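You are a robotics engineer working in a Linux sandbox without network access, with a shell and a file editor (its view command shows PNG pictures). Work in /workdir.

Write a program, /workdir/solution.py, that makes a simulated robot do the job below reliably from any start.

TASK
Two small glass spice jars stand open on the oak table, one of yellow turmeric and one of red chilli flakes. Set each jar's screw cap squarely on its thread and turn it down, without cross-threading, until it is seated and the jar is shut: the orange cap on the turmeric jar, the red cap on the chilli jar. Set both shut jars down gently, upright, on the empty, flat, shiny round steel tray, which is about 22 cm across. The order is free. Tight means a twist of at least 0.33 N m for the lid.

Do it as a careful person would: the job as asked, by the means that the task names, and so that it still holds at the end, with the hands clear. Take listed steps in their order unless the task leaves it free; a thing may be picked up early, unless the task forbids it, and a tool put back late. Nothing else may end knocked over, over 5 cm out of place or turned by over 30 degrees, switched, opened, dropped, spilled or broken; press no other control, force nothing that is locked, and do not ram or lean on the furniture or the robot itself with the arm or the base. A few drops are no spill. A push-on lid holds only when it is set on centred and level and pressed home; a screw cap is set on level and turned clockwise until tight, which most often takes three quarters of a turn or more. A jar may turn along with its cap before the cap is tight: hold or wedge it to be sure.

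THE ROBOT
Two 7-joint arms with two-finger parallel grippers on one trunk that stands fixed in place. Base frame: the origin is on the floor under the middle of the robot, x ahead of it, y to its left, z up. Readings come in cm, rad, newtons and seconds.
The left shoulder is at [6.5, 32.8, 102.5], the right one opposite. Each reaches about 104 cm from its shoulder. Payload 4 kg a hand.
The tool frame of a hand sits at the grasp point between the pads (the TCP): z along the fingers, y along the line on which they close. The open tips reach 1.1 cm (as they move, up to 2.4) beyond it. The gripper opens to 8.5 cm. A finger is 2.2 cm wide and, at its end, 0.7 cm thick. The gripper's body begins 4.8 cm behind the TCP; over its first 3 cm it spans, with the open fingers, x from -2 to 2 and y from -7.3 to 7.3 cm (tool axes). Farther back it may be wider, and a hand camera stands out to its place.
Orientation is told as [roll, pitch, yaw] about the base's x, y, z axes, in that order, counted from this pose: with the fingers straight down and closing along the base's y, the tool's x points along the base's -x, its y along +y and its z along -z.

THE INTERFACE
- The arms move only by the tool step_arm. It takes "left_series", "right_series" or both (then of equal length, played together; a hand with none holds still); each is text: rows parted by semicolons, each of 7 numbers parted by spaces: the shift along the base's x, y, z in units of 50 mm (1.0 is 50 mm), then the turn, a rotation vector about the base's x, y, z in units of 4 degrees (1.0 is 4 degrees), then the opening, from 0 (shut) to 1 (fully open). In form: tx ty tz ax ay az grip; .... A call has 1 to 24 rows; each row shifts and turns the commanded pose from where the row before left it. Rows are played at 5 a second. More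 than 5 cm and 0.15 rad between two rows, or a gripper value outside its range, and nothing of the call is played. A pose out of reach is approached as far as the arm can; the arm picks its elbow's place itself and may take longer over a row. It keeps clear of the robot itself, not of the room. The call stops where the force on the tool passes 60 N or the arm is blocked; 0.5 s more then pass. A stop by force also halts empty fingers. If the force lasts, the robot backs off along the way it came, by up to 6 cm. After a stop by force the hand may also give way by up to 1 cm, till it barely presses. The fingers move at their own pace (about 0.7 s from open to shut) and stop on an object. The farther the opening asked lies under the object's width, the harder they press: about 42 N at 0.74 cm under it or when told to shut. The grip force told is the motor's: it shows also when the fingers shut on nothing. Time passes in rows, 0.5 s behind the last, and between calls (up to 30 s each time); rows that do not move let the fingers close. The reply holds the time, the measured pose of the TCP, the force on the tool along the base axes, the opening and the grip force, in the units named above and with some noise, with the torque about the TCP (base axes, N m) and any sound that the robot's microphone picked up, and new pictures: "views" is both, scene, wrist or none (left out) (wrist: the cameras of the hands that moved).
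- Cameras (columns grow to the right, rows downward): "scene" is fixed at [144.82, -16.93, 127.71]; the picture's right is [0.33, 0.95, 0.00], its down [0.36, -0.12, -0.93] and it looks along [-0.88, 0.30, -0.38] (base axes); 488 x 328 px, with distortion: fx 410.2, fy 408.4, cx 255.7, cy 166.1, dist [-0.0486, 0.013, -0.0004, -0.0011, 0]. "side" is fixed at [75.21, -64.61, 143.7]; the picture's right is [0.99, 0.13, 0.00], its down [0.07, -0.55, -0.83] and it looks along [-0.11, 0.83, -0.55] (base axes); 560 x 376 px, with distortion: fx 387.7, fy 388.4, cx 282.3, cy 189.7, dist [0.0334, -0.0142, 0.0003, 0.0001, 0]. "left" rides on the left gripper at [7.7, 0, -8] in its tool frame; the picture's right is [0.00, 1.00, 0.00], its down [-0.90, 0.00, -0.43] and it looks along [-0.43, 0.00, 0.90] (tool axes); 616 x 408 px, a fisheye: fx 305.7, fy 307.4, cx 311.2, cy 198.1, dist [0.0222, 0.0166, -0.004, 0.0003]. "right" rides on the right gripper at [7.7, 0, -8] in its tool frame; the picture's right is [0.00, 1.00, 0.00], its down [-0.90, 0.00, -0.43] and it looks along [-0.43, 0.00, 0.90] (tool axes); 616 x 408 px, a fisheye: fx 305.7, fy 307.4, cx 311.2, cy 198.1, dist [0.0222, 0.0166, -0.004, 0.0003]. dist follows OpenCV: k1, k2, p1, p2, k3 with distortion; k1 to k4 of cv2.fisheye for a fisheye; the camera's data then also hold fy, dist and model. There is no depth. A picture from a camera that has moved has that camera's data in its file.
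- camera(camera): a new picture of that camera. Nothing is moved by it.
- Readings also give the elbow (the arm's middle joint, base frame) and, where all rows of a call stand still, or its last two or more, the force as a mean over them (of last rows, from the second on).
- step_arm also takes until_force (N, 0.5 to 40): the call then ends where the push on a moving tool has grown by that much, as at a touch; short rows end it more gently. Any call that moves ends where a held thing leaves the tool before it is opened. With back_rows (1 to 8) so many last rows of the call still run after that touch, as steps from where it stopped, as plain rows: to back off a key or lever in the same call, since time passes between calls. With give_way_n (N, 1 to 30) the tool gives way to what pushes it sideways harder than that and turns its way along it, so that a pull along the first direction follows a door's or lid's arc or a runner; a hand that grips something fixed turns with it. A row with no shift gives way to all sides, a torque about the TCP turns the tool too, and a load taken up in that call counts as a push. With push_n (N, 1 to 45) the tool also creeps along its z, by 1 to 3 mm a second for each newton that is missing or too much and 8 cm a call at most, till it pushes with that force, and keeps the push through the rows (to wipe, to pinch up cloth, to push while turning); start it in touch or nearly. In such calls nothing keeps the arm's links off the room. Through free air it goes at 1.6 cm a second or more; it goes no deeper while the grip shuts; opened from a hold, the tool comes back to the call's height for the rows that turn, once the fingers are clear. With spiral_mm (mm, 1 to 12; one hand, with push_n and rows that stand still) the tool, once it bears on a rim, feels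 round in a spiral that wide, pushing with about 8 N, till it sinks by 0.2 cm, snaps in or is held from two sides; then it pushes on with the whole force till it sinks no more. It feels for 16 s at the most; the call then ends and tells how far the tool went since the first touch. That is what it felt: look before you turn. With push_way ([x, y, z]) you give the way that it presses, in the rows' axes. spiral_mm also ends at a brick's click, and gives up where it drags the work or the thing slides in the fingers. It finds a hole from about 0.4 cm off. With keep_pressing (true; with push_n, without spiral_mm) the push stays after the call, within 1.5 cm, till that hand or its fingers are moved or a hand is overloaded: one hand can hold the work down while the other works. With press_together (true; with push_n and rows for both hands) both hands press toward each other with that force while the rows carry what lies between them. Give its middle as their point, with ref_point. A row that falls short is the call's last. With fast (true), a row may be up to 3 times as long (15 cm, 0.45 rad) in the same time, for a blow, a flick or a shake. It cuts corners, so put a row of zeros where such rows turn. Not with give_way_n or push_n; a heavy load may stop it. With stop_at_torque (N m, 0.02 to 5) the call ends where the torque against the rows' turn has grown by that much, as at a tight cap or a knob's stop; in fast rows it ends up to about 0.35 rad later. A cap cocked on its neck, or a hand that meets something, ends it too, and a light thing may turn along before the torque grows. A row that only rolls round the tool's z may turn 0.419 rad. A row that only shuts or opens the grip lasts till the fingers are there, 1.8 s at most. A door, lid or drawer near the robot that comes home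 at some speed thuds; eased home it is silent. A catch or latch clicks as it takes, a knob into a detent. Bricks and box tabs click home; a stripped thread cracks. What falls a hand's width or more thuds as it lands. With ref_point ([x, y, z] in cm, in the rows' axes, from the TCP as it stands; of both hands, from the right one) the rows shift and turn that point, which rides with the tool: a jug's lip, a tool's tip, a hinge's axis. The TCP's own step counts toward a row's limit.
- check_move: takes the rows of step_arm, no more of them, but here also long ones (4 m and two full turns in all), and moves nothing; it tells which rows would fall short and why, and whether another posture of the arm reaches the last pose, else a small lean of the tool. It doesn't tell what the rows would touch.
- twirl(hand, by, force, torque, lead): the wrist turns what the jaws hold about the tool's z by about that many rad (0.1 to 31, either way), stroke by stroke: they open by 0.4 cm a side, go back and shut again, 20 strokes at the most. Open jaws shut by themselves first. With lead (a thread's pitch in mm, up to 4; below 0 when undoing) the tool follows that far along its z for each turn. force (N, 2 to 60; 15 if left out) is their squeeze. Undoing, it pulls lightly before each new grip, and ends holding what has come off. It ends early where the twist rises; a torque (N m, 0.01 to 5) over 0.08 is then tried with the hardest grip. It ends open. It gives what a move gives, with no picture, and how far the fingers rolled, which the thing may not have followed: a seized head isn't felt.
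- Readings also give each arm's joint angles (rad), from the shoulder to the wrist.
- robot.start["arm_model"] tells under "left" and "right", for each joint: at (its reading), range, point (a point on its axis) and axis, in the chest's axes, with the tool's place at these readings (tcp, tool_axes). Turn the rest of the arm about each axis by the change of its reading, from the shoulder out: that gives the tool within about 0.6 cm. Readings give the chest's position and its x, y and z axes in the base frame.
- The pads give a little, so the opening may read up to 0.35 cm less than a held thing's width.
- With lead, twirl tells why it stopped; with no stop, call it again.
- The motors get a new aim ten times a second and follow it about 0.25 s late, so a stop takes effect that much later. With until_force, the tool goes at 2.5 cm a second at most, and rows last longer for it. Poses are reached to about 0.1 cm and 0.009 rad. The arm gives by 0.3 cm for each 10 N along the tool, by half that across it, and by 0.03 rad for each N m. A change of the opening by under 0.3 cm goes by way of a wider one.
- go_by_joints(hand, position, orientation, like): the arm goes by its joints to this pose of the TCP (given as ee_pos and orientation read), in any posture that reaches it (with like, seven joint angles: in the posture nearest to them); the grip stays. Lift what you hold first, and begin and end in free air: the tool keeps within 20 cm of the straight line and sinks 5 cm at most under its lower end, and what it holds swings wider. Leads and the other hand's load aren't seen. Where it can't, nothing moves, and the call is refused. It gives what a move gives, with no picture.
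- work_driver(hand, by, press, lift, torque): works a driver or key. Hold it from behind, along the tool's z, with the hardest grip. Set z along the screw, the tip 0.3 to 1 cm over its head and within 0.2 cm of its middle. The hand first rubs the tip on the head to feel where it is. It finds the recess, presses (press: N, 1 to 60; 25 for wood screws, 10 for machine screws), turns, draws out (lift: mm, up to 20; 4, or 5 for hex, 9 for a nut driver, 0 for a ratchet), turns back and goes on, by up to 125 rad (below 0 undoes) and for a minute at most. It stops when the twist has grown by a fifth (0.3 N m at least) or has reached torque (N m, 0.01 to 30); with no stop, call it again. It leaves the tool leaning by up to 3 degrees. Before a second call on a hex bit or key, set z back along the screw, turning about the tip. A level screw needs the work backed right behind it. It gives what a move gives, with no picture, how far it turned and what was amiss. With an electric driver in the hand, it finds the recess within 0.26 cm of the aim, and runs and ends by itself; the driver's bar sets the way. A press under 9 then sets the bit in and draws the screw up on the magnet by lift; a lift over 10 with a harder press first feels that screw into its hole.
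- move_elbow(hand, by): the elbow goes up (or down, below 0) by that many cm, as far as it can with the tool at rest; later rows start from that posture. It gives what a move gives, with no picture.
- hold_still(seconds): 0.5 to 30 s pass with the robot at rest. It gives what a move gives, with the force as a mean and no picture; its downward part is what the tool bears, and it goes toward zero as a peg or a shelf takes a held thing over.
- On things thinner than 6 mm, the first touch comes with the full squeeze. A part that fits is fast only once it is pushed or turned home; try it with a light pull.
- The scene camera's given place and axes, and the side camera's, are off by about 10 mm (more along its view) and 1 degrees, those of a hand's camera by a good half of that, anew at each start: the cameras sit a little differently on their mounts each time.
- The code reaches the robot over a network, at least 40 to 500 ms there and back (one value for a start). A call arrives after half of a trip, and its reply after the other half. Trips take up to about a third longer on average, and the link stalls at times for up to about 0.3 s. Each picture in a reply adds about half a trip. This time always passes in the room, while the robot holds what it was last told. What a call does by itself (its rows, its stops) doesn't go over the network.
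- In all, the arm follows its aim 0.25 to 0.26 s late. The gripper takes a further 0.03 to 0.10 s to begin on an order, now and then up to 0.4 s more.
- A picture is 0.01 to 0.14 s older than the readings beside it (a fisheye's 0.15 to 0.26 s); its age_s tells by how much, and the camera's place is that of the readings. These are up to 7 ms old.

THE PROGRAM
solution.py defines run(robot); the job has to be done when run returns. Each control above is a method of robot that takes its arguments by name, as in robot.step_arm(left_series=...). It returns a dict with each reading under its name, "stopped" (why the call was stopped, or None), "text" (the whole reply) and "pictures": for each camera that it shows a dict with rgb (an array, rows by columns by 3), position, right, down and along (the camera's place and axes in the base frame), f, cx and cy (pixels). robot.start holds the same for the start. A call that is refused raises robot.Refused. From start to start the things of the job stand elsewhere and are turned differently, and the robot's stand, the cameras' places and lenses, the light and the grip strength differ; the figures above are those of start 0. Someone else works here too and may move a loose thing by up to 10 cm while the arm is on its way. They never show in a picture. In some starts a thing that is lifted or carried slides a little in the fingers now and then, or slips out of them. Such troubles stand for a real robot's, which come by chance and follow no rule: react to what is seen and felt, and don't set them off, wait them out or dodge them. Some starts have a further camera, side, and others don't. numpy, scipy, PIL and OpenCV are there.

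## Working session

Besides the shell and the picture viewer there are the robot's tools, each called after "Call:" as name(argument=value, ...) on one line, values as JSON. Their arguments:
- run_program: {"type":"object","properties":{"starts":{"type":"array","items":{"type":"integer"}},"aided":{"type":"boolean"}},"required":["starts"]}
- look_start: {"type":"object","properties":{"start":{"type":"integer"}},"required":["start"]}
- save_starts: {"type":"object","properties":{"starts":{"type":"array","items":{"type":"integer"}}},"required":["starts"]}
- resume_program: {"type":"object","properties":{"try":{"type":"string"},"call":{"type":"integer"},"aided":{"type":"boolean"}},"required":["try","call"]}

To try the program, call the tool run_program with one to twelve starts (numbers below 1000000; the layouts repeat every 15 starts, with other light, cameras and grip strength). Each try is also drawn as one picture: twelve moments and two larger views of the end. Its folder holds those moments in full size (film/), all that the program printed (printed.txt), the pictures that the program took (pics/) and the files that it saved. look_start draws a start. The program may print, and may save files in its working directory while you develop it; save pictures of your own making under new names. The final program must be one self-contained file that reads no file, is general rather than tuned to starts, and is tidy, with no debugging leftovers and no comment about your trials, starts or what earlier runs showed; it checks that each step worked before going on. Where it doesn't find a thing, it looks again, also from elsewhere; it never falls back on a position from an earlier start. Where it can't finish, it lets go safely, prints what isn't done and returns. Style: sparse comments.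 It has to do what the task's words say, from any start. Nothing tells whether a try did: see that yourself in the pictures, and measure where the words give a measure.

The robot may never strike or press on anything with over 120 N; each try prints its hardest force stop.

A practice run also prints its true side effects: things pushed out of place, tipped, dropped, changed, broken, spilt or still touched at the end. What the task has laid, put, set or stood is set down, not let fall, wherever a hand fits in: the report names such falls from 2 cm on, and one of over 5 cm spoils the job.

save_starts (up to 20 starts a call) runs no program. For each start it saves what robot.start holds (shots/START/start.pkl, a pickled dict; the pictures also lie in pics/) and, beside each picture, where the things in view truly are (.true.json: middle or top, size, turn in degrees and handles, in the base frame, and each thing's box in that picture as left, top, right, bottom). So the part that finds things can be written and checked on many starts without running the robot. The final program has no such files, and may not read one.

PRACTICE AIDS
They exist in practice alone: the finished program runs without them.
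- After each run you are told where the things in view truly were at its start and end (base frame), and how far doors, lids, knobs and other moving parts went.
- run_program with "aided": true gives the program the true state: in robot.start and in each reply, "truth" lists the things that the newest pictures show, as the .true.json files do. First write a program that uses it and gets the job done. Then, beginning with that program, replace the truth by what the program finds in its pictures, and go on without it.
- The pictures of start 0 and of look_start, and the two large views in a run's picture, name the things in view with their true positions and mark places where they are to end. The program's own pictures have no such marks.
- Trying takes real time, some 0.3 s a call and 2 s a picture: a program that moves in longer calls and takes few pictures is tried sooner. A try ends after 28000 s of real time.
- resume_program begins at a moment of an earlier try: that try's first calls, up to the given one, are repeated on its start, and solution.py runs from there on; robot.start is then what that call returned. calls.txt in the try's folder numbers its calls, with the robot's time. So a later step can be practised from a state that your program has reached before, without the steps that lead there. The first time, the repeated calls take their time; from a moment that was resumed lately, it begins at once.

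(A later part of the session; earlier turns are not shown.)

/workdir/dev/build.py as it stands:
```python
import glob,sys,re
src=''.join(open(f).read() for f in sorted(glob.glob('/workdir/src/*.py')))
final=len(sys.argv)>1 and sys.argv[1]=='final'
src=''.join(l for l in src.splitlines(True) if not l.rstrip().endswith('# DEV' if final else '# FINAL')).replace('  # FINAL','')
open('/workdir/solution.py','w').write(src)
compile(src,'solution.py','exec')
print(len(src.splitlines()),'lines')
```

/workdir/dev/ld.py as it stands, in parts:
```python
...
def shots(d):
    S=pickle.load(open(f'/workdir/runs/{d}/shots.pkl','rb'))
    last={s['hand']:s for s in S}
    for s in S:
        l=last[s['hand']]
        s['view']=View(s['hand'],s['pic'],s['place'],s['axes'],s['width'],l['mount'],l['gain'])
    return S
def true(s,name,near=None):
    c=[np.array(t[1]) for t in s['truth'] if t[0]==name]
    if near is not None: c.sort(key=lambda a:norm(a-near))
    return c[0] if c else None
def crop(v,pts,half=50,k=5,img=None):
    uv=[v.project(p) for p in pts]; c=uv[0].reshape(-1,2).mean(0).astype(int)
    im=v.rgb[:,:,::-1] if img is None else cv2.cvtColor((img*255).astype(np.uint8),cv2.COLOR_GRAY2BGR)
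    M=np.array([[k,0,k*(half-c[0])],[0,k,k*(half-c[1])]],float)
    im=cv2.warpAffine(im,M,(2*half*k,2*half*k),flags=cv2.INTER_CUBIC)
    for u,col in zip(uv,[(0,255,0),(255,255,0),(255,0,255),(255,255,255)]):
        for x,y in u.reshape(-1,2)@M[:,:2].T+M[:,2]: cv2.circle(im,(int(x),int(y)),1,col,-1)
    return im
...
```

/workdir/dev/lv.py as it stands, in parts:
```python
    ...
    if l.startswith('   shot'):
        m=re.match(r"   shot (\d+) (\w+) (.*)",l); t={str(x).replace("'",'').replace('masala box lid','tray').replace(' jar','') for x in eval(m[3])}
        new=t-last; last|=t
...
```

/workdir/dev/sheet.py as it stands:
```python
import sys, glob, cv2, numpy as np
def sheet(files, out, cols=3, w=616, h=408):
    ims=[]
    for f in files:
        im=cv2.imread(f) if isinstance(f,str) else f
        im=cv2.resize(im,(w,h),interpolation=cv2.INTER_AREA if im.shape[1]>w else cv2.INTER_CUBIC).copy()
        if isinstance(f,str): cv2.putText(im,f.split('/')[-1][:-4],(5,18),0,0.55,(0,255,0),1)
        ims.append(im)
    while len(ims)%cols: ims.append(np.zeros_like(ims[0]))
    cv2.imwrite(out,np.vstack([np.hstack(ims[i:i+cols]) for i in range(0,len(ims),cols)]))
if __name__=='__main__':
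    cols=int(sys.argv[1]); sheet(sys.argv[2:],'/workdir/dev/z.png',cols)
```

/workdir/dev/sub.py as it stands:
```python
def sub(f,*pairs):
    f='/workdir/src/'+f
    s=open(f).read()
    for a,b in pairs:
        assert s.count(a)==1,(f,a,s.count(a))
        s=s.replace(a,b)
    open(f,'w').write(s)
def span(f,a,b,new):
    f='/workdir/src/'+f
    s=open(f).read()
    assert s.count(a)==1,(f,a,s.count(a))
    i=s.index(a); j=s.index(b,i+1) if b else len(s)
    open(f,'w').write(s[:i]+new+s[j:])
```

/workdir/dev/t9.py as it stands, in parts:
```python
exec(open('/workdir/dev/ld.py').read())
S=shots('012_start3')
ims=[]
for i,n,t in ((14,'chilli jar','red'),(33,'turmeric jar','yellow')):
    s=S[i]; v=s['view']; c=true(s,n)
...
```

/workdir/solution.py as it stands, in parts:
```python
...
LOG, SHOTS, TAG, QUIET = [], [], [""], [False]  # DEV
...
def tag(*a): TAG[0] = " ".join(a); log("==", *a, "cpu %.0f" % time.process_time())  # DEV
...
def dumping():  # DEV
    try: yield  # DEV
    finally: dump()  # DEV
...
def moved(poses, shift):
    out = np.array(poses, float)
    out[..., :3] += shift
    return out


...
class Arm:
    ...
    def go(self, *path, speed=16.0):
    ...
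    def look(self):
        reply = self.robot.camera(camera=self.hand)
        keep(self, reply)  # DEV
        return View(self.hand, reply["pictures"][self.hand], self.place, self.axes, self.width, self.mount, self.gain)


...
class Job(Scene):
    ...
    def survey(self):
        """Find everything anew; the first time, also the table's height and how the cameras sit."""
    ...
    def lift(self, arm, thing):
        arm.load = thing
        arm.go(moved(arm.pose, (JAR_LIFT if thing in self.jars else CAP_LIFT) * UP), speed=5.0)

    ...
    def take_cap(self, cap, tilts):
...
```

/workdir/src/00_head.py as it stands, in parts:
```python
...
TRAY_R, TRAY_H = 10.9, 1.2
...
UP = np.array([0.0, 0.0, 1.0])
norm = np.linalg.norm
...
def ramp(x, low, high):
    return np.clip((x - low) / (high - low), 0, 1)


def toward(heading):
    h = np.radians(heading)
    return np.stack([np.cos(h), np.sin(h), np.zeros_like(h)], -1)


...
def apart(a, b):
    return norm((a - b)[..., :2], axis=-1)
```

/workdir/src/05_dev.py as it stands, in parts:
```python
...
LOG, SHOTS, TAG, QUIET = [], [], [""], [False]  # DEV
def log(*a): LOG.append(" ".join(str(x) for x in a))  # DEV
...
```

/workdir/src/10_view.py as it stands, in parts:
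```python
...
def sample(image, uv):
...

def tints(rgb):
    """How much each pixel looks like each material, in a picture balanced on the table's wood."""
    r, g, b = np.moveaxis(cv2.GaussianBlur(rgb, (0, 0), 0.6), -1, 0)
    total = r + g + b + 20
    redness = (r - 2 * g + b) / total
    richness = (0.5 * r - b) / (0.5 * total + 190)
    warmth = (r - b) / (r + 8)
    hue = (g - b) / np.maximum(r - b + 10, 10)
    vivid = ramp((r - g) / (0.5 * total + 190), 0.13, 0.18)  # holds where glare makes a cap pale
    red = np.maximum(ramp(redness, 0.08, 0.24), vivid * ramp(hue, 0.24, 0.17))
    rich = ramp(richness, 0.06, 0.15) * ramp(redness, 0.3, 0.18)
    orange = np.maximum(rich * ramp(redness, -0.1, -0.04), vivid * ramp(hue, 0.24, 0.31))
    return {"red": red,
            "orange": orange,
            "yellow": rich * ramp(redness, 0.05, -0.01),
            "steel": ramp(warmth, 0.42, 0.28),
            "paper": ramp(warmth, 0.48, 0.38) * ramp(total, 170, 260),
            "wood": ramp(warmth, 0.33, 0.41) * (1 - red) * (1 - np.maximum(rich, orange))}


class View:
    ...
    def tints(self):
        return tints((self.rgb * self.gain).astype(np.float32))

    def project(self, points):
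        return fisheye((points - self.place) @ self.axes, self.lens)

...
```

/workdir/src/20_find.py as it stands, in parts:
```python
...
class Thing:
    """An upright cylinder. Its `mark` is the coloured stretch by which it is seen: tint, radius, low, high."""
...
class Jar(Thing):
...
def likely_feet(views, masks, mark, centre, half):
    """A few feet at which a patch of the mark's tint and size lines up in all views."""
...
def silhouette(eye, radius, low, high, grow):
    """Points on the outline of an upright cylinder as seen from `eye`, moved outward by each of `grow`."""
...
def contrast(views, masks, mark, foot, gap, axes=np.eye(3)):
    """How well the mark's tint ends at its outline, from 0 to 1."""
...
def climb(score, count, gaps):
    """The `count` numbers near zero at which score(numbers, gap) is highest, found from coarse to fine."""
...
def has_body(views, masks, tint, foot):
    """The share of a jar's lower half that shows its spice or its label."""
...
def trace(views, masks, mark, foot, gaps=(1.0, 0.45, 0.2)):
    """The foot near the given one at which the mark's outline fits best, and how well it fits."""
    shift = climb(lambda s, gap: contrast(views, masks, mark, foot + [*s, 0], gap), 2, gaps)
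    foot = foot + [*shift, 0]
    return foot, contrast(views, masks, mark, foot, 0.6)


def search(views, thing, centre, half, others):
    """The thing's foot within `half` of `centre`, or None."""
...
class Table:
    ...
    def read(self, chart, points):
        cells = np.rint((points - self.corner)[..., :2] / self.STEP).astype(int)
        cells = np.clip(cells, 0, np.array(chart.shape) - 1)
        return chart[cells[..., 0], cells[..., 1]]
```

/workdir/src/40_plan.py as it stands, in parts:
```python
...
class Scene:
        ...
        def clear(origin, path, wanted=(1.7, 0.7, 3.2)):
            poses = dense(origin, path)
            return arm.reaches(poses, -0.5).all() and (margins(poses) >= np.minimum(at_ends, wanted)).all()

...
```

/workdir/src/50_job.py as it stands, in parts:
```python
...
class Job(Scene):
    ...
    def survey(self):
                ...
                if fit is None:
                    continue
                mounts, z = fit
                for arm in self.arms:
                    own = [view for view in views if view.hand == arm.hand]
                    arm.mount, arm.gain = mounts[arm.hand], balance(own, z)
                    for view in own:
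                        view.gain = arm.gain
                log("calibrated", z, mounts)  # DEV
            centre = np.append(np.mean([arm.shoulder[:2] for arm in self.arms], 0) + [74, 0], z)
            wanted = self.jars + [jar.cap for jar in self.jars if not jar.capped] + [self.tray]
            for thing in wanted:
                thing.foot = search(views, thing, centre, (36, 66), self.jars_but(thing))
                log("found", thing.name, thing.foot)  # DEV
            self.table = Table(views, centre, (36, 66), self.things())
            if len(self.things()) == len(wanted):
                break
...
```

View /tmp/a.png

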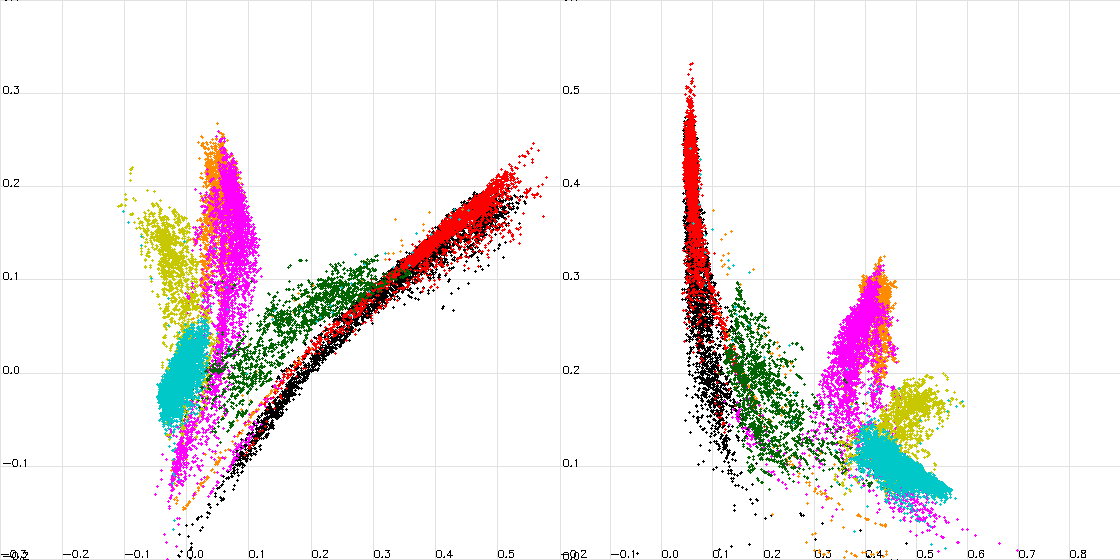

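```bash
cd /workdir && cat > /tmp/t6.py <<'EOF'
exec(open('/workdir/dev/ld.py').read())
def variant(k,raw,gain):
    raw=cv2.GaussianBlur(raw.astype(np.float32),(0,0),.6)
    r,g,b=np.moveaxis(raw*gain.astype(np.float32),-1,0)
    total=r+g+b+20; redness=(r-2*g+b)/total; richness=(0.5*r-b)/(0.5*total+190)
    hue=(g-b)/np.maximum(r-b+10,10); ch=(r-g)/(0.5*total+190)
    rich=ramp(richness,0.06,0.15)*ramp(redness,0.3,0.18)
    red=ramp(redness,.08,.24); orange=rich*ramp(redness,-.1,-.04)
    if k==1: red=np.maximum(red,ramp(ch,.13,.18)*ramp(hue,.24,.17)); orange=np.maximum(orange,ramp(ch,.13,.18)*ramp(hue,.24,.31))
    if k>=2: red=np.maximum(red,ramp(ch,.07,.13)*ramp(hue,.26,.18)); orange=np.maximum(orange,ramp(ch,.145,.19)*ramp(hue,.24,.31))
    if k==3: orange=np.maximum(orange,ramp(raw[...,0],232,248)*ramp(ch,.05,.1)*ramp(hue,.24,.31))
    if k==4: orange=np.maximum(orange,ramp(r,225,255)*ramp(ch,.05,.1)*ramp(hue,.24,.31))
    return {'red':red,'orange':orange}
R={}
for d in ['015_start%d'%i for i in range(20,32)]:
    S=shots(d)
    for s in S[:52]:
        v=s['view']; items=[]
        for name,ct in (('turmeric jar','orange'),('chilli jar','red')):
            c=true(s,name); l=None if c is None else true(s,'lid',c+4.5*UP)
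            if l is None or abs(norm(l-c)-4.5)>.15 or norm(c-v.place)>50 or c[2]>90.3 or sample(v.clear,v.project(l[None])).min()<.5: continue
            items.append(('J'+ct,(ct,1.95,5.9,10.3),c-5*UP))
        if s['tag']=='survey' and s is not None and S.index(s)<8 if False else any(s is x for x in S[:8]):
            L=sorted([np.array(t[1]) for t in s['truth'] if t[0]=='lid'],key=lambda a:a[1])
            if len(L)==2:
                for l,ct in zip(L,('red','orange')):
                    if sample(v.clear,v.project(l[None])).min()>.5 and norm(l-v.place)<50: items.append((ct,(ct,1.9,.1,1.7),l-.9*UP))
        for k in range(5):
            if items: v.__dict__['tints']=variant(k,v.rgb,v.gain)
            for key,mark,foot in items: R.setdefault((key,k),[]).append(contrast([v],[v.clear],mark,foot,.6))
for key in sorted(R): print(key,len(R[key]),np.percentile(R[key],[3,10,25,50]))
EOF
python3 /tmp/t6.py
```

```text
('Jorange', 0) 95 [0.02 0.06 0.17 0.36]
('Jorange', 1) 95 [0.08 0.19 0.5  0.61]
('Jorange', 2) 95 [0.05 0.12 0.44 0.59]
('Jorange', 3) 95 [0.11 0.24 0.5  0.6 ]
('Jorange', 4) 95 [0.06 0.23 0.48 0.6 ]
('Jred', 0) 96 [0.18 0.27 0.52 0.69]
('Jred', 1) 96 [0.28 0.46 0.62 0.72]
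('Jred', 2) 96 [0.55 0.64 0.72 0.77]
('Jred', 3) 96 [0.55 0.64 0.72 0.77]
('Jred', 4) 96 [0.55 0.64 0.72 0.77]
('orange', 0) 47 [0.22 0.29 0.41 0.54]
('orange', 1) 47 [0.54 0.67 0.72 0.76]
('orange', 2) 47 [0.42 0.61 0.7  0.74]
('orange', 3) 47 [0.66 0.7  0.73 0.77]
('orange', 4) 47 [0.47 0.62 0.7  0.74]
('red', 0) 37 [0.7  0.73 0.78 0.81]
('red', 1) 37 [0.73 0.75 0.8  0.83]
('red', 2) 37 [0.73 0.75 0.81 0.84]
('red', 3) 37 [0.73 0.75 0.81 0.84]
('red', 4) 37 [0.73 0.75 0.81 0.84]
```

```bash
cd /workdir && python3 - <<'EOF'
exec(open('dev/sub.py').read())
span('10_view.py','def tints(rgb):','            "yellow"','''def tints(rgb, gain):
    """How much each pixel looks like each material; `gain` balances the picture on the table's wood."""
    raw = cv2.GaussianBlur(rgb.astype(np.float32), (0, 0), 0.6)
    r, g, b = np.moveaxis(raw * gain.astype(np.float32), -1, 0)
    total = r + g + b + 20
    redness = (r - 2 * g + b) / total
    richness = (0.5 * r - b) / (0.5 * total + 190)
    warmth = (r - b) / (r + 8)
    rich = ramp(richness, 0.06, 0.15) * ramp(redness, 0.3, 0.18)

    # Glare makes the caps pale, but leaves their hue.
    hue, chroma = (g - b) / np.maximum(r - b + 10, 10), (r - g) / (0.5 * total + 190)
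    vivid = np.maximum(ramp(chroma, 0.145, 0.19), ramp(raw[..., 0], 232, 248) * ramp(chroma, 0.05, 0.1))
    red = np.maximum(ramp(redness, 0.08, 0.24), ramp(chroma, 0.07, 0.13) * ramp(hue, 0.26, 0.18))
    orange = np.maximum(rich * ramp(redness, -0.1, -0.04), vivid * ramp(hue, 0.24, 0.31))
    return {"red": red,
            "orange": orange,
''')
sub('10_view.py',('tints((self.rgb * self.gain).astype(np.float32))','tints(self.rgb, self.gain)'))
EOF
cat > /tmp/t7.py <<'EOF'
exec(open('/workdir/dev/ld.py').read())
from multiprocessing import Pool
def one(d):
    S=shots(d); views=[s['view'] for s in S[:8]]
    z=float([l for l in open(f'/workdir/runs/{d}/log.txt') if l.startswith('calibrated')][0].split()[1])
    T={}
    for s in S[:8]:
        for t in s['truth']: T.setdefault(t[0],set()).add(tuple(t[1]))
    L=sorted(T['lid'],key=lambda a:a[1])
    jars=[Jar("turmeric", "yellow", "orange"), Jar("chilli", "red", "red")]
    tray=Thing("tray", TRAY_R, TRAY_H, ("steel", TRAY_R, 0.3, 1.1), 0.35)
    out=d[-2:]
    for thing,tr in zip(jars+[j.cap for j in jars]+[tray],[[*T['turmeric jar']][0],[*T['chilli jar']][0],L[-1],L[0],[*T['masala box lid']][0]]):
        LOG.clear(); thing.foot=search(views,thing,np.array([80,0,z]),(36,66),[j for j in jars if j is not thing and j.foot is not None])
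        c=[(np.array([float(x) for x in l[l.index('[')+1:l.index(']')].split()]),float(l.split()[-1])) for l in LOG]
        good=[(f,apart(p,np.array(tr))) for p,f in c if apart(p,np.array(tr))<1.5]; bad=[(f,p) for p,f in c if apart(p,np.array(tr))>=1.5]
        g=max(good,default=(0,9)); b=max(bad,key=first,default=(0,np.zeros(3)))
        out+=' | %s %.2f e%.2f / %.2f'%(thing.name[:3],*g,b[0])
    return out
import sys
ds=sys.argv[1:] or ['015_start%d'%i for i in range(20,32)]+['014_start%d'%i for i in (2,3,7,13)]
with Pool(4) as p: print('\n'.join(p.map(one,ds)))
EOF
nproc; python3 /tmp/t7.py
```

```text
2
20 | tur 0.59 e0.18 / 0.16 | chi 0.42 e0.14 / 0.09 | ora 0.93 e0.16 / 0.14 | red 0.93 e0.09 / 0.39 | tra 0.75 e0.10 / 0.19
21 | tur 0.39 e0.01 / 0.16 | chi 0.42 e0.14 / 0.10 | ora 0.92 e0.16 / 0.00 | red 0.94 e0.11 / 0.39 | tra 0.73 e0.09 / 0.19
22 | tur 0.32 e0.11 / 0.16 | chi 0.46 e0.20 / 0.10 | ora 0.92 e0.22 / 0.00 | red 0.94 e0.16 / 0.32 | tra 0.61 e0.16 / 0.22
23 | tur 0.35 e0.17 / 0.24 | chi 0.43 e0.15 / 0.07 | ora 0.87 e0.20 / 0.27 | red 0.93 e0.20 / 0.42 | tra 0.63 e0.08 / 0.17
24 | tur 0.56 e0.14 / 0.14 | chi 0.39 e0.25 / 0.08 | ora 0.93 e0.26 / 0.00 | red 0.95 e0.23 / 0.37 | tra 0.78 e0.13 / 0.15
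25 | tur 0.44 e0.30 / 0.16 | chi 0.36 e0.20 / 0.08 | ora 0.92 e0.16 / 0.00 | red 0.94 e0.14 / 0.33 | tra 0.64 e0.12 / 0.26
26 | tur 0.45 e0.23 / 0.15 | chi 0.48 e0.17 / 0.09 | ora 0.92 e0.23 / 0.00 | red 0.93 e0.14 / 0.33 | tra 0.75 e0.12 / 0.18
27 | tur 0.37 e0.13 / 0.16 | chi 0.51 e0.27 / 0.08 | ora 0.91 e0.14 / 0.00 | red 0.93 e0.10 / 0.33 | tra 0.75 e0.08 / 0.24
28 | tur 0.41 e0.18 / 0.22 | chi 0.39 e0.14 / 0.07 | ora 0.91 e0.16 / 0.00 | red 0.94 e0.13 / 0.39 | tra 0.72 e0.16 / 0.13
29 | tur 0.46 e0.19 / 0.15 | chi 0.53 e0.24 / 0.14 | ora 0.93 e0.18 / 0.14 | red 0.93 e0.16 / 0.31 | tra 0.78 e0.15 / 0.27
30 | tur 0.25 e0.51 / 0.10 | chi 0.44 e0.28 / 0.07 | ora 0.88 e0.13 / 0.26 | red 0.93 e0.13 / 0.37 | tra 0.67 e0.06 / 0.16
31 | tur 0.44 e0.22 / 0.17 | chi 0.57 e0.08 / 0.08 | ora 0.84 e0.16 / 0.00 | red 0.94 e0.13 / 0.32 | tra 0.71 e0.08 / 0.17
t2 | tur 0.38 e0.16 / 0.18 | chi 0.51 e0.18 / 0.08 | ora 0.92 e0.15 / 0.17 | red 0.93 e0.15 / 0.38 | tra 0.62 e0.08 / 0.20
t3 | tur 0.39 e0.13 / 0.14 | chi 0.44 e0.08 / 0.09 | ora 0.94 e0.10 / 0.00 | red 0.94 e0.05 / 0.33 | tra 0.64 e0.10 / 0.17
t7 | tur 0.35 e0.29 / 0.17 | chi 0.41 e0.33 / 0.07 | ora 0.92 e0.19 / 0.00 | red 0.94 e0.15 / 0.34 | tra 0.63 e0.11 / 0.23
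13 | tur 0.39 e0.13 / 0.25 | chi 0.35 e0.17 / 0.03 | ora 0.90 e0.25 / 0.23 | red 0.94 e0.20 / 0.40 | tra 0.72 e0.19 / 0.11
```

```bash
cd /workdir && cat > /tmp/t5.py <<'EOF'
exec(open('/workdir/dev/ld.py').read())
ims=[]
for d in ('015_start30','015_start22'):
  S=shots(d); a=[];b=[]
  foot=true(S[0],'turmeric jar')-5*UP
  for s in S[:8]:
    v=s['view']; c=foot+5*UP
    half=int(np.clip(2200/norm(c-v.place),30,130))
    a.append(crop(v,[c[None]],half,3)); b.append(crop(v,[c[None]],half,3,v.tints['yellow']))
    print(s['hand'][0],'%.2f %.2f'%(contrast([v],[v.clear],('yellow',1.95,5.9,7.3),foot,.6),has_body([v],[v.clear],'yellow',foot)),end=' | ')
  print(); ims+=a+b
sheet(ims,'/tmp/a.png',8,170,170)
EOF
python3 /tmp/t5.py
```

```text
l 0.35 0.40 | l 0.34 0.75 | l 0.00 0.00 | l 0.25 0.46 | r 0.00 0.00 | r 0.43 0.80 | r 0.00 0.00 | r 0.00 0.00 | 
l 0.25 0.22 | l 0.46 0.76 | l 0.41 0.85 | l 0.25 0.60 | r 0.05 0.82 | r 0.56 0.88 | r 0.00 0.00 | r 0.00 0.00 | 
```

View /tmp/a.png

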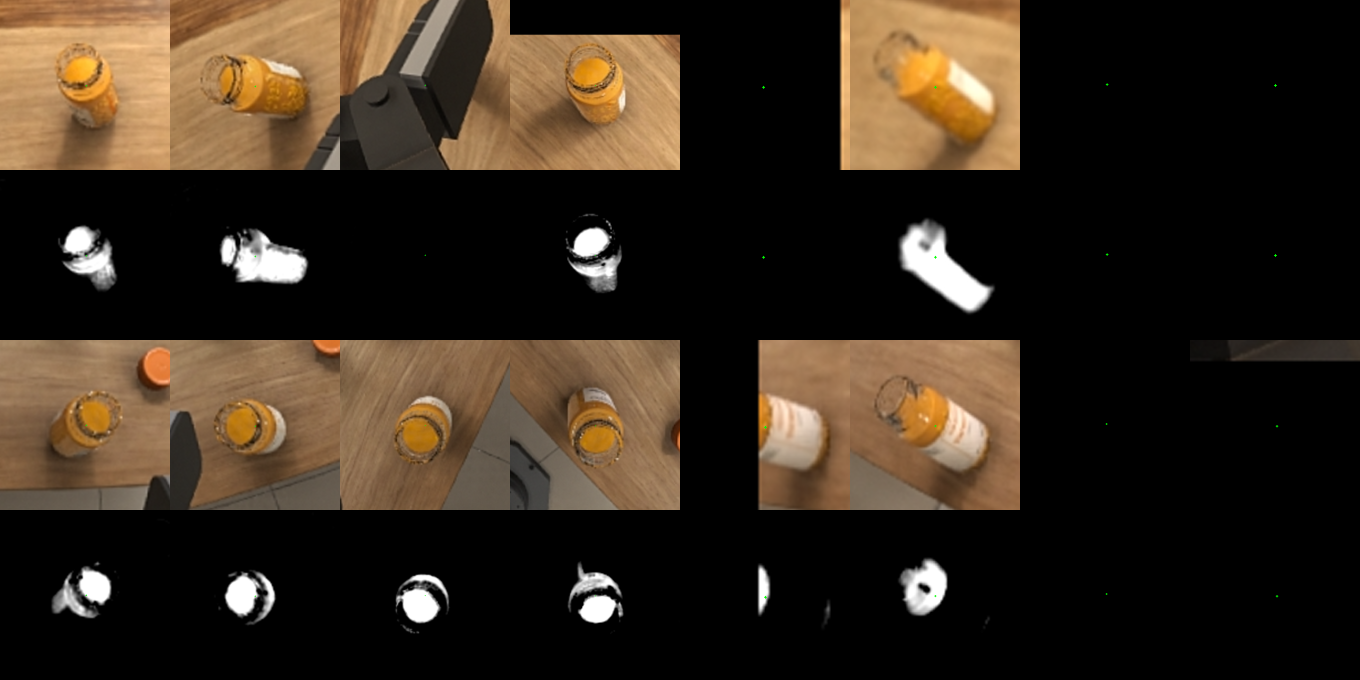

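```bash
cd /workdir && cat > /tmp/t8.py <<'EOF'
exec(open('/workdir/dev/ld.py').read())
from multiprocessing import Pool
def share(views,masks,points,tint):
    total,weight=0,.05
    for v,m in zip(views,masks):
        uv=v.project(points); valid=sample(m,uv)
        total+=np.mean(valid*sample(v.tints[tint],uv)); weight+=valid.mean()
    return total/weight
def one(d):
    S=shots(d); views=[s['view'] for s in S[:8]]; masks=[v.clear for v in views]
    z=float([l for l in open(f'/workdir/runs/{d}/log.txt') if l.startswith('calibrated')][0].split()[1])
    out=[]
    for jar in [Jar("turmeric", "yellow", "orange"), Jar("chilli", "red", "red")]:
        tr=[true(s,jar.name) for s in S[:8] if true(s,jar.name) is not None][0]
        for g in likely_feet(views,masks,jar.mark,np.array([80,0,z]),(36,66)):
            foot,fit=trace(views,masks,jar.mark,g)
            if fit<.18 and apart(foot,tr)>1.5: continue
            ringp=foot+np.vstack([r*toward(np.arange(0,360,15.)) for r in (3.5,5)])
            out.append((jar.name[:3],apart(foot,tr)<1.5,fit,has_body(views,masks,jar.spice,foot),share(views,masks,ringp,'wood'),*foot[:2]))
    return out
ds=['015_start%d'%i for i in range(20,32)]+['014_start%d'%i for i in (2,3,7,13)]
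with Pool(2) as p: R=sum(p.map(one,ds),[])
for n in ('tur','chi'):
    for ok in (True,False):
        A=np.array([r[2:] for r in R if r[0]==n and r[1]==ok]); print(n,ok,len(A)); 
        if len(A): 
            o=np.argsort(A[:,0]*A[:,1]*(1 if ok else -1))[:6]; print(A[o].tolist().__repr__()[:0], A[o].round(2).tolist()); print('  range',A[:,:3].min(0),A[:,:3].max(0))
EOF
python3 /tmp/t8.py
```

```text
tur True 18
 [[0.48, 0.53, 0.85, 69.09, 40.14], [0.48, 0.53, 0.85, 69.09, 40.14], [0.42, 0.77, 0.87, 62.09, 23.97], [0.48, 0.73, 0.6, 63.69, 27.77], [0.46, 0.76, 0.87, 62.02, 23.61], [0.55, 0.66, 0.82, 72.78, -7.84]]
  range [0.42 0.53 0.6 ] [0.67 0.95 0.89]
tur False 14
 [[0.29, 0.84, 0.54, 96.4, 57.68], [0.3, 0.8, 0.53, 95.89, 62.11], [0.26, 0.83, 0.51, 96.34, 57.94], [0.2, 0.88, 0.43, 91.7, 61.84], [0.21, 0.83, 0.46, 91.77, 52.96], [0.2, 0.85, 0.48, 91.4, 52.56]]
  range [0.18 0.73 0.27] [0.3  0.89 0.54]
chi True 16
 [[0.72, 0.48, 0.86, 87.73, 7.77], [0.64, 0.56, 0.81, 86.63, -17.9], [0.65, 0.6, 0.78, 80.67, 13.84], [0.71, 0.55, 0.89, 87.66, 7.73], [0.69, 0.59, 0.84, 77.68, 23.15], [0.6, 0.69, 0.78, 73.92, 11.31]]
  range [0.56 0.48 0.71] [0.72 0.87 0.89]
chi False 42
 [[0.4, 0.34, 0.42, 111.67, 65.29], [0.4, 0.34, 0.42, 111.69, 65.28], [0.19, 0.51, 0.96, 62.36, 12.22], [0.21, 0.46, 0.46, 114.11, 64.98], [0.21, 0.42, 0.87, 62.55, 3.66], [0.21, 0.43, 0.88, 66.5, 12.42]]
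  range [0.18 0.03 0.42] [0.45 0.51 0.98]
```

```bash
cd /workdir && cat > /tmp/t9.py <<'EOF'
exec(open('/workdir/dev/ld.py').read())
import re
for d in ['015_start%d'%i for i in range(20,32)]+['014_start%d'%i for i in (2,3)]:
    S=pickle.load(open(f'/workdir/runs/{d}/shots.pkl','rb')); L=open(f'/workdir/runs/{d}/log.txt').read()
    P=[s for s in S if s['tag'].startswith('put_cap') and s['hand']=='left']
    out=d[-2:]
    for k in range(0,len(P)-2,3):
        o=[]
        for s in P[k:k+2]:
            t=min([t for t in s['truth'] if t[0]=='lid'],key=lambda t:norm(np.array(t[1])-s['place']))
            o.append((np.array(t[1])-s['place'])@s['axes'])
        jar=min([np.array(u[1]) for u in s['truth'] if ' jar' in u[0]],key=lambda c:apart(c,s['place']))
        out+=' | in hand %s d %s tilt %s off %s'%(o[0].round(1),(o[1]-o[0]).round(1),t[3],((np.array(t[1])-jar)@s['axes'])[:2].round(1))
    print(re.sub(' +',' ',out),re.findall(r'cap height (?:after spiral )?(\S+)',L))
EOF
python3 /tmp/t9.py
```

```text
20 | in hand [ 0. -0. 1.7] d [ 0.1 0. -0. ] tilt 0 off [0. 0.] | in hand [-0.1 0. 1.6] d [-0. -0.1 0. ] tilt 0 off [-0.2 -0.1] ['0.02', '1.11', '-0.04']
21 | in hand [-0.1 -0. 1.8] d [-0. 0. -0.1] tilt 0 off [-0.1 0.1] | in hand [-0.3 -0. 1.9] d [ 0. 0.1 -0. ] tilt 1 off [-0.4 -0.1] ['1.13', '-0.03', '1.23', '0.05']
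22 | in hand [ 0.1 -0. 1.5] d [0. 0.1 0. ] tilt 0 off [0.2 0.1] | in hand [-0. 0. 1.7] d [ 0.1 -0. 0. ] tilt 0 off [ 0.3 -0.1] ['0.94', '-0.20', '1.20', '0.08']
23 | in hand [0.2 0. 1.7] d [ 0. -0. -0.] tilt 0 off [0.1 0.1] | in hand [0.2 0. 1.6] d [ 0. 0. -0.1] tilt 1 off [-0.1 0. ] ['-0.01', '1.11', '-0.03']
24 | in hand [0.1 0. 1.6] d [ 0. -0. 0.] tilt 0 off [0.4 0.1] | in hand [-0.1 0. 1.6] d [ 0. -0. 0.1] tilt 0 off [ 0.1 -0.1] ['1.11', '-0.04', '1.17', '0.03']
25 | in hand [-0.1 0.1 1.7] d [-0. -0.1 -0. ] tilt 0 off [-0.2 -0. ] | in hand [-0.1 -0. 1.7] d [ 0. 0. -0.] tilt 0 off [-0.2 0. ] ['-0.05', '-0.12']
26 | in hand [-0. -0. 1.6] d [ 0. 0. -0.] tilt 0 off [0.2 0. ] | in hand [ 0. -0. 1.7] d [ 0.1 0. -0. ] tilt 0 off [0.2 0. ] ['-0.06', '1.19', '0.06']
27 | in hand [-0.3 0. 1.7] d [ 0.1 0. -0. ] tilt 0 off [-0.3 0. ] | in hand [-0.3 0. 2. ] d [ 0.1 -0. -0. ] tilt 1 off [-0.4 0.1] ['0.98', '-0.17', '1.23', '0.05']
28 | in hand [-0.2 -0. 1.7] d [-0. -0. 0.] tilt 0 off [-0.2 -0.1] | in hand [0. 0. 1.8] d [ 0. -0. -0.] tilt 0 off [0.1 0. ] ['1.14', '-0.01', '0.05']
29 | in hand [-0.3 0. 1.8] d [-0.1 -0. -0.2] tilt 0 off [-0.6 0.2] | in hand [-0.2 -0. 1.7] d [-0. 0. -0.] tilt 0 off [-0.4 0.2] ['0.91', '-0.23', '1.04', '-0.14']
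30 | in hand [-0.2 0. 1.9] d [ 0. -0. -0.] tilt 0 off [-0.5 0.2] | in hand [0. 0.1 1.8] d [-0. -0.1 -0. ] tilt 0 off [-0.4 0. ] ['1.23', '0.10', '1.13', '-0.02']
31 | in hand [-0.2 -0. 1.7] d [0. 0. 0.] tilt 0 off [-0.1 0.1] | in hand [-0.1 -0. 1.8] d [-0. 0. 0.] tilt 0 off [-0.1 -0.1] ['-0.03', '0.14']
t2 | in hand [-0.2 -0. 1.8] d [-0. -0. -0.] tilt 0 off [-0.1 -0.1] | in hand [-0.3 0. 1.7] d [ 0. -0. 0.1] tilt 0 off [-0.1 0.1] ['-0.02', '1.09', '-0.06']
t3 | in hand [-0. 0. 1.5] d [-0. -0.1 -0. ] tilt 1 off [-0.1 -0. ] | in hand [-0. 0. 1.7] d [ 0.1 -0.1 -0.1] tilt 0 off [ 0.1 -0.2] ['-0.26', '1.07', '-0.08']
```

```bash
cd /workdir && python3 dev/build.py && cat >> solution.py <<'EOF'


def run(robot):
    job = Job(robot)
    with dumping():
        job.survey()
        arm = job.capper
        cap = job.jars[0].cap
        job.take_cap(cap, [0])
        tag("wave")
        arm.look()
        job.lift(arm, cap)
        base = moved(arm.pose, [-1, 0, 1.0])
        last = None
        for k in range(22):
            arm.go(moved(base, [0, -4, 0]), moved(base, [0, 3, 0]), moved(base, [0, -4, 0]), base, speed=6.0)
            arm.look()
            s = SHOTS[-1]
            t = min([t for t in s['truth'] if t[0] == 'lid'], key=lambda t: norm(np.array(t[1]) - s['place']))
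            now = (np.array(t[1]) - s['place']) @ s['axes']
            if last is None or norm(now - last) > 0.2 or t[3] > 2:
                print(k, arm.reply["time"], now, t, arm.width)
            last = now
            if norm(now) > 4 or arm.width < 2:
                break
EOF
```

```text
1267 lines
```

Call:
run_program(starts=[25,29,2,26], aided=true)

```text
start 25: the program ran to its end; ended at 181 s after 70 calls; force stops 0; side effects: spice jar/cap is still touched; picture: runs/016_start25/film.png
truly, at the start (base frame, cm): turmeric jar middle [93.2, 2.2, 90.0], turned -101.0 degrees; chilli jar middle [86.8, -18.0, 90.0], turned -77.0 degrees; masala box lid middle [67.1, -16.7, 85.6], turned -78.0 degrees; lid middle [68.0, 6.0, 85.9], turned -90.0 degrees
truly, at the end (base frame, cm): turmeric jar middle [93.2, 2.2, 90.0], turned -101.0 degrees; chilli jar middle [86.8, -18.0, 90.0], turned -77.0 degrees; masala box lid middle [67.1, -16.7, 85.6], turned -78.0 degrees; lid middle [67.1, 20.1, 88.2], turned -90.0 degrees; lid middle [68.0, 6.0, 85.9], turned -90.0 degrees; boiled plump grey arbi middle [104.7, 18.3, 86.7]; boiled stubby yellow arbi middle [104.6, 21.2, 86.6]; red chilli powder cup middle [94.0, 48.3, 86.8], turned -90.0 degrees; boiled round knobbed arbi middle [107.5, 19.2, 88.4]; leaf-shaped steel bowl middle [108.0, 19.7, 87.6], turned -90.0 degrees; steel spice spoon middle [105.6, 6.1, 85.6], turned -126.0 degrees; boiled pear-shaped arbi middle [109.1, 16.8, 86.7]; salt cup middle [90.7, 55.2, 86.8], turned -90.0 degrees; boiled long tapered arbi middle [109.6, 21.0, 86.5]; boiled oval cream arbi middle [110.3, 23.4, 87.1]; coriander powder cup middle [100.7, 49.5, 86.8], turned -90.0 degrees
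0 64.4 [0.1  0.06 1.89] ('lid', [66.9, 20.0, 88.7], -90.0, 0) 3.89
8 108.6 [ 0.22 -0.01  2.48] ('lid', [67.2, 20.0, 88.3], -90.0, 0) 3.89

start 29: the program ran to its end; ended at 182 s after 70 calls; force stops 0; side effects: spice jar/cap is still touched; picture: runs/016_start29/film.png
truly, at the start (base frame, cm): turmeric jar middle [86.7, 14.2, 90.0], turned 170.0 degrees; chilli jar middle [80.0, 22.9, 90.0], turned 27.0 degrees; masala box lid middle [69.9, -32.2, 85.6], turned -4.0 degrees; lid middle [68.0, 15.0, 85.9], turned -90.0 degrees; lid middle [68.0, 1.0, 85.9], turned -90.0 degrees
truly, at the end (base frame, cm): turmeric jar middle [86.7, 14.2, 90.0], turned 170.0 degrees; chilli jar middle [80.0, 22.9, 90.0], turned 27.0 degrees; masala box lid middle [69.9, -32.2, 85.6], turned -4.0 degrees; lid middle [67.0, 14.9, 88.1], turned -95.0 degrees; lid middle [68.0, 1.0, 85.9], turned -90.0 degrees; boiled plump grey arbi middle [104.7, 13.3, 86.7]; boiled stubby yellow arbi middle [104.6, 16.2, 86.6]; red chilli powder cup middle [94.0, 43.3, 86.8], turned -90.0 degrees; boiled round knobbed arbi middle [107.5, 14.2, 88.4]; leaf-shaped steel bowl middle [108.0, 14.7, 87.6], turned -90.0 degrees; steel spice spoon middle [105.6, 1.1, 85.6], turned -126.0 degrees; boiled pear-shaped arbi middle [109.1, 11.8, 86.7]; salt cup middle [90.7, 50.2, 86.8], turned -90.0 degrees; boiled long tapered arbi middle [109.6, 16.0, 86.5]; boiled oval cream arbi middle [110.3, 18.4, 87.1]; long dried red chilli middle [98.9, -16.5, 85.5], turned -90.0 degrees
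0 65.2 [-0.16  0.05  1.78] ('lid', [66.8, 14.8, 88.7], -90.0, 0) 3.9
1 70.8 [-0.18 -0.04  2.58] ('lid', [67.1, 14.9, 87.9], -95.0, 0) 3.9

start 2: the program ran to its end; ended at 178 s after 70 calls; force stops 0; side effects: spice jar/cap is still touched; picture: runs/016_start2/film.png
truly, at the start (base frame, cm): turmeric jar middle [78.9, 47.2, 90.0], turned 127.0 degrees; chilli jar middle [87.5, 1.2, 90.0], turned 13.0 degrees; masala box lid middle [66.5, -11.0, 85.6], turned 90.0 degrees
truly, at the end (base frame, cm): turmeric jar middle [78.9, 47.2, 90.0], turned 127.0 degrees; chilli jar middle [87.5, 1.2, 90.0], turned 13.0 degrees; masala box lid middle [66.5, -11.0, 85.6], turned 90.0 degrees; lid middle [67.0, 25.3, 90.9], turned -86.0 degrees; lid middle [68.0, 11.0, 85.9], turned -90.0 degrees; boiled plump grey arbi middle [104.7, 23.3, 86.7]; boiled stubby yellow arbi middle [104.6, 26.2, 86.6]; red chilli powder cup middle [94.0, 53.3, 86.8], turned -90.0 degrees; boiled round knobbed arbi middle [107.5, 24.2, 88.4]; leaf-shaped steel bowl middle [108.0, 24.7, 87.6], turned -90.0 degrees; steel spice spoon middle [105.6, 11.1, 85.6], turned -126.0 degrees; boiled pear-shaped arbi middle [109.1, 21.8, 86.7]; salt cup middle [90.7, 60.2, 86.8], turned -90.0 degrees; boiled long tapered arbi middle [109.6, 26.0, 86.5]; boiled oval cream arbi middle [110.3, 28.4, 87.1]; coriander powder cup middle [100.7, 54.5, 86.8], turned -90.0 degrees
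0 64.1 [-0.25 -0.04  1.58] ('lid', [67.0, 25.3, 88.7], -89.0, 1) 3.88
2 74.9 [-0.27 -0.04  1.12] ('lid', [67.0, 25.3, 89.2], -86.0, 1) 3.84
8 107.4 [-0.23  0.05  0.61] ('lid', [66.9, 25.4, 89.7], -86.0, 1) 3.84
11 123.7 [-0.23  0.03 -0.18] ('lid', [67.1, 25.4, 90.4], -86.0, 1) 3.8
20 172.4 [-0.22  0.06 -0.66] ('lid', [67.0, 25.3, 90.8], -86.0, 1) 3.8

start 26: the program ran to its end; ended at 193 s after 70 calls; force stops 0; side effects: spice jar/cap is still touched; picture: runs/016_start26/film.png
truly, at the start (base frame, cm): turmeric jar middle [79.1, 26.4, 90.0], turned -134.0 degrees; chilli jar middle [67.3, 24.1, 90.0], turned 41.0 degrees; masala box lid middle [74.8, -18.9, 85.6], turned -108.0 degrees; lid middle [63.0, 1.0, 85.9], turned -90.0 degrees; lid middle [63.0, 15.0, 85.9], turned -90.0 degrees
truly, at the end (base frame, cm): turmeric jar middle [79.1, 26.4, 90.0], turned -134.0 degrees; chilli jar middle [67.3, 24.1, 90.0], turned 41.0 degrees; masala box lid middle [74.8, -18.9, 85.6], turned -108.0 degrees; lid middle [62.0, 15.0, 88.8], turned -87.0 degrees; lid middle [63.0, 1.0, 85.9], turned -90.0 degrees; boiled plump grey arbi middle [99.7, 13.3, 86.7]; boiled stubby yellow arbi middle [99.6, 16.2, 86.6]; red chilli powder cup middle [89.0, 43.3, 86.8], turned -90.0 degrees; boiled round knobbed arbi middle [102.5, 14.2, 88.4]; leaf-shaped steel bowl middle [103.0, 14.7, 87.6], turned -90.0 degrees; steel spice spoon middle [100.6, 1.1, 85.6], turned -126.0 degrees; boiled pear-shaped arbi middle [104.1, 11.8, 86.7]; salt cup middle [85.7, 50.2, 86.8], turned -90.0 degrees; boiled long tapered arbi middle [104.6, 16.0, 86.5]; boiled oval cream arbi middle [105.3, 18.4, 87.1]; wooden tikki presser middle [88.0, -38.5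, 90.8], turned -90.0 degrees
0 69.7 [ 0.04 -0.03  1.62] ('lid', [62.1, 15.0, 88.7], -90.0, 0) 3.9
```

```bash
cd /workdir && python3 dev/build.py && cat > /tmp/t10.py <<'EOF'
exec(open('/workdir/dev/ld.py').read())
import re
E={}
ims=[]
for d in ['015_start%d'%i for i in range(20,32)]:
    S=shots(d); z=float([l for l in open(f'/workdir/runs/{d}/log.txt') if l.startswith('calibrated')][0].split()[1])
    for i,s in enumerate(S[:-1]):
        if s['tag'].startswith('put_cap') and s['hand']=='left' and S[i+1]['hand']=='right':
            tint=s['tag'].split()[1]; mark=(tint,1.9,.1,1.7)
            t=min([np.array(t[1]) for t in s['truth'] if t[0]=='lid'],key=lambda c:norm(c-s['place']))-.9*UP
            a=s['axes'][:,0]; V=[s['view'],S[i+1]['view']]
            stage='hover' if t[2]>95 else 'set'
            for name,views in (('both',V),('capper',V[:1]),('holder',V[1:])):
                masks=[v.clear for v in views]
                for start in (-.8,0,.8):
                    f0=s['place']-(2.5+start)*UP
                    if name=='both':
                        x=climb(lambda y,g:contrast(views,masks,mark,f0+y[0]*a+y[1]*UP,g),2,(.8,.35,.15)); f=f0+x[0]*a+x[1]*UP
                    else:
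                        x=climb(lambda y,g:contrast(views,masks,mark,f0+y[0]*a+y[1]*UP,g),2,(.8,.35,.15)); f=f0+x[0]*a+x[1]*UP
                    E.setdefault((stage,name,tint),[]).append([(f-t)@a,(f-t)[2],contrast(views,masks,mark,f,.4)])
            if d[-2:] in('20','30') and stage=='set':
                ims+=[crop(v,[t+silhouette(v.place-t,1.9,.1,1.7,np.array([0.]))[0]],110,2) for v in V]
for k in sorted(E): A=np.array(E[k]); print(k,len(A),'mean',A.mean(0),'sd',A.std(0),'min',A.min(0),'max',A.max(0))
sheet(ims,'/tmp/a.png',4,300,300)
EOF
python3 /tmp/t10.py
```

```text
1267 lines
('hover', 'both', 'orange') 36 mean [0.03 0.06 0.69] sd [0.15 0.05 0.04] min [-0.14 -0.03  0.59] max [0.33 0.15 0.76]
('hover', 'both', 'red') 36 mean [-0.05  0.07  0.71] sd [0.19 0.05 0.03] min [-0.22 -0.02  0.65] max [0.29 0.15 0.76]
('hover', 'capper', 'orange') 36 mean [0.38 0.39 0.73] sd [0.32 0.31 0.06] min [-0.14 -0.03  0.6 ] max [1.16 1.23 0.82]
('hover', 'capper', 'red') 36 mean [0.5  0.57 0.73] sd [0.28 0.24 0.07] min [-0.2   0.07  0.51] max [1.04 1.   0.8 ]
('hover', 'holder', 'orange') 36 mean [-0.24  0.16  0.64] sd [0.09 0.1  0.04] min [-0.46  0.04  0.55] max [-0.15  0.35  0.69]
('hover', 'holder', 'red') 36 mean [-0.19  0.11  0.73] sd [0.14 0.06 0.05] min [-0.36 -0.03  0.65] max [0.15 0.2  0.82]
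('set', 'both', 'orange') 36 mean [-0.01 -0.01  0.65] sd [0.13 0.05 0.03] min [-0.15 -0.07  0.6 ] max [0.28 0.07 0.7 ]
('set', 'both', 'red') 36 mean [-0.02  0.    0.62] sd [0.24 0.13 0.04] min [-0.17 -0.73  0.44] max [1.21 0.11 0.68]
('set', 'capper', 'orange') 36 mean [0.37 0.34 0.6 ] sd [0.4  0.35 0.04] min [-0.17 -0.02  0.49] max [1.67 1.62 0.66]
('set', 'capper', 'red') 36 mean [1.26 0.91 0.52] sd [0.76 1.29 0.04] min [-0.1  -2.53  0.45] max [2.67 2.53 0.61]
('set', 'holder', 'orange') 36 mean [-0.06  0.03  0.62] sd [0.24 0.15 0.04] min [-0.36 -0.3   0.54] max [0.6  0.22 0.67]
('set', 'holder', 'red') 36 mean [-0.04  0.02  0.65] sd [0.22 0.1  0.04] min [-0.28 -0.13  0.55] max [0.48 0.16 0.73]
```

View /tmp/a.png

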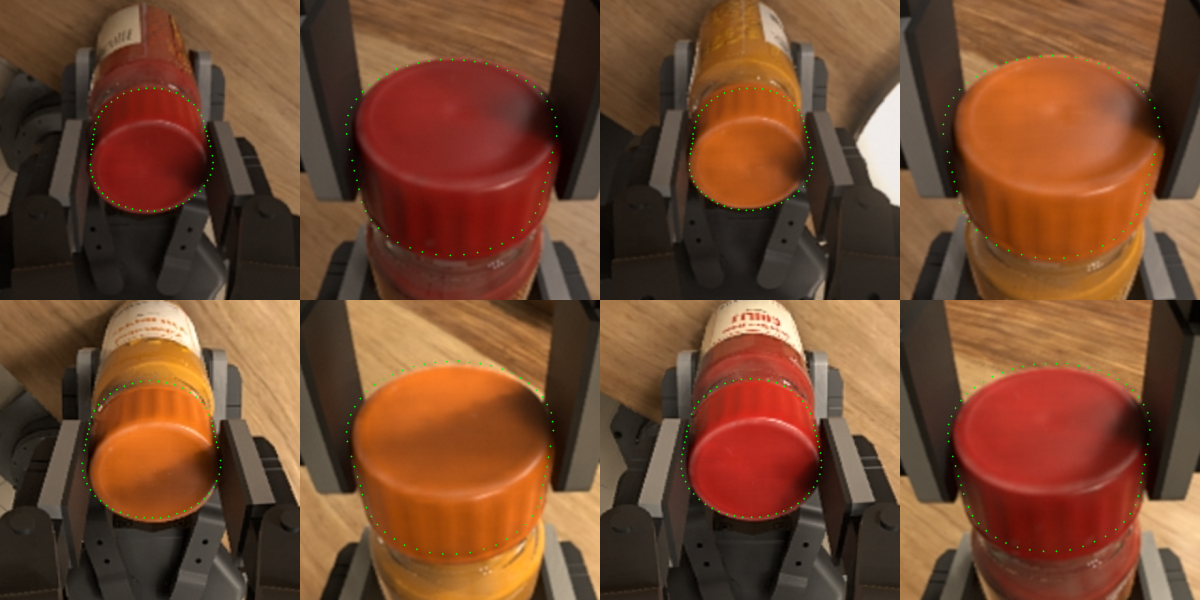

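```bash
cd /workdir && cat > /tmp/t11.py <<'EOF'
exec(open('/workdir/dev/ld.py').read())
import re
R=[]
for d in ['015_start%d'%i for i in range(20,32)]:
    S=shots(d); z=float([l for l in open(f'/workdir/runs/{d}/log.txt') if l.startswith('calibrated')][0].split()[1])
    M=[i for i,s in enumerate(S) if s['tag'].startswith('find_mouth') and s['hand']=='left']
    H=[i for i,s in enumerate(S[:-1]) if s['tag'].startswith('put_cap') and s['hand']=='left' and S[i+1]['hand']=='right'][::2]
    for m,i in zip(M,H):
        s=S[i]; name=' '.join(S[m]['tag'].split()[1:]); jar=Jar(*{'tur':("turmeric","yellow","orange"),'chi':("chilli","red","red")}[name[:3]])
        a=s['axes'][:,0]; V=[s['view'],S[i+1]['view']]; masks=[v.clear for v in V]
        t=min([np.array(t[1]) for t in s['truth'] if t[0]=='lid'],key=lambda c:norm(c-s['place']))-.9*UP
        f0=s['place']-2.5*UP
        x=climb(lambda y,g:contrast(V,masks,jar.cap.mark,f0+y[0]*a+y[1]*UP,g),2,(.5,.2)); ecap=(f0+x[0]*a-t)@a
        j=true(S[m],name)*[1,1,0]+z*UP
        v=S[m]['view']; f,_=trace([v],[v.clear],jar.mouth,j,(.7,.35,.15)); em=(f-j)@a
        v2=S[m+1]['view']
        x=climb(lambda y,g:contrast([v2],[v2.clear],jar.mark,j+y[0]*a,g),1,(.5,.2)); eh=x[0]
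        x=climb(lambda y,g:contrast(V,masks,jar.mark,j+y[0]*a,g),1,(.5,.2)); eb=x[0]
        R.append([ecap,em,eh,eb,(t-s['place'])@a,(j-S[m+1]['place'])@a])
R=np.array(R); print('ecap emouth eholder eboth inhand jar_ahead'); print(R.mean(0),R.std(0)); print(np.corrcoef(R.T))
print('now',np.std(R[:,1]+R[:,4]),'with cap fit',np.std(R[:,1]-R[:,0]),np.abs(R[:,1]-R[:,0]).max(),'both',np.std(R[:,3]-R[:,0]),np.mean(R[:,3]-R[:,0]))
print((R[:,3]-R[:,0]).round(2))
EOF
python3 /tmp/t11.py
```

```text
ecap emouth eholder eboth inhand jar_ahead
[ 0.   -0.02 -0.03  0.16 -0.06  0.83] [0.16 0.16 0.17 0.19 0.15 0.16]
[[ 1.    0.77  0.71  0.64  0.09 -0.75]
 [ 0.77  1.    0.72  0.51  0.22 -0.68]
 [ 0.71  0.72  1.    0.33  0.43 -0.74]
 [ 0.64  0.51  0.33  1.    0.08 -0.36]
 [ 0.09  0.22  0.43  0.08  1.   -0.3 ]
 [-0.75 -0.68 -0.74 -0.36 -0.3   1.  ]]
now 0.23956414316192778 with cap fit 0.11039255246361798 0.2607124015535935 both 0.15235194972870833 0.1531192288903494
[-0.1  -0.22  0.16  0.18  0.2   0.28  0.13  0.25  0.05  0.05  0.25  0.46  0.07  0.16  0.23  0.27  0.18  0.38  0.22 -0.14  0.18  0.28  0.08  0.06]
```

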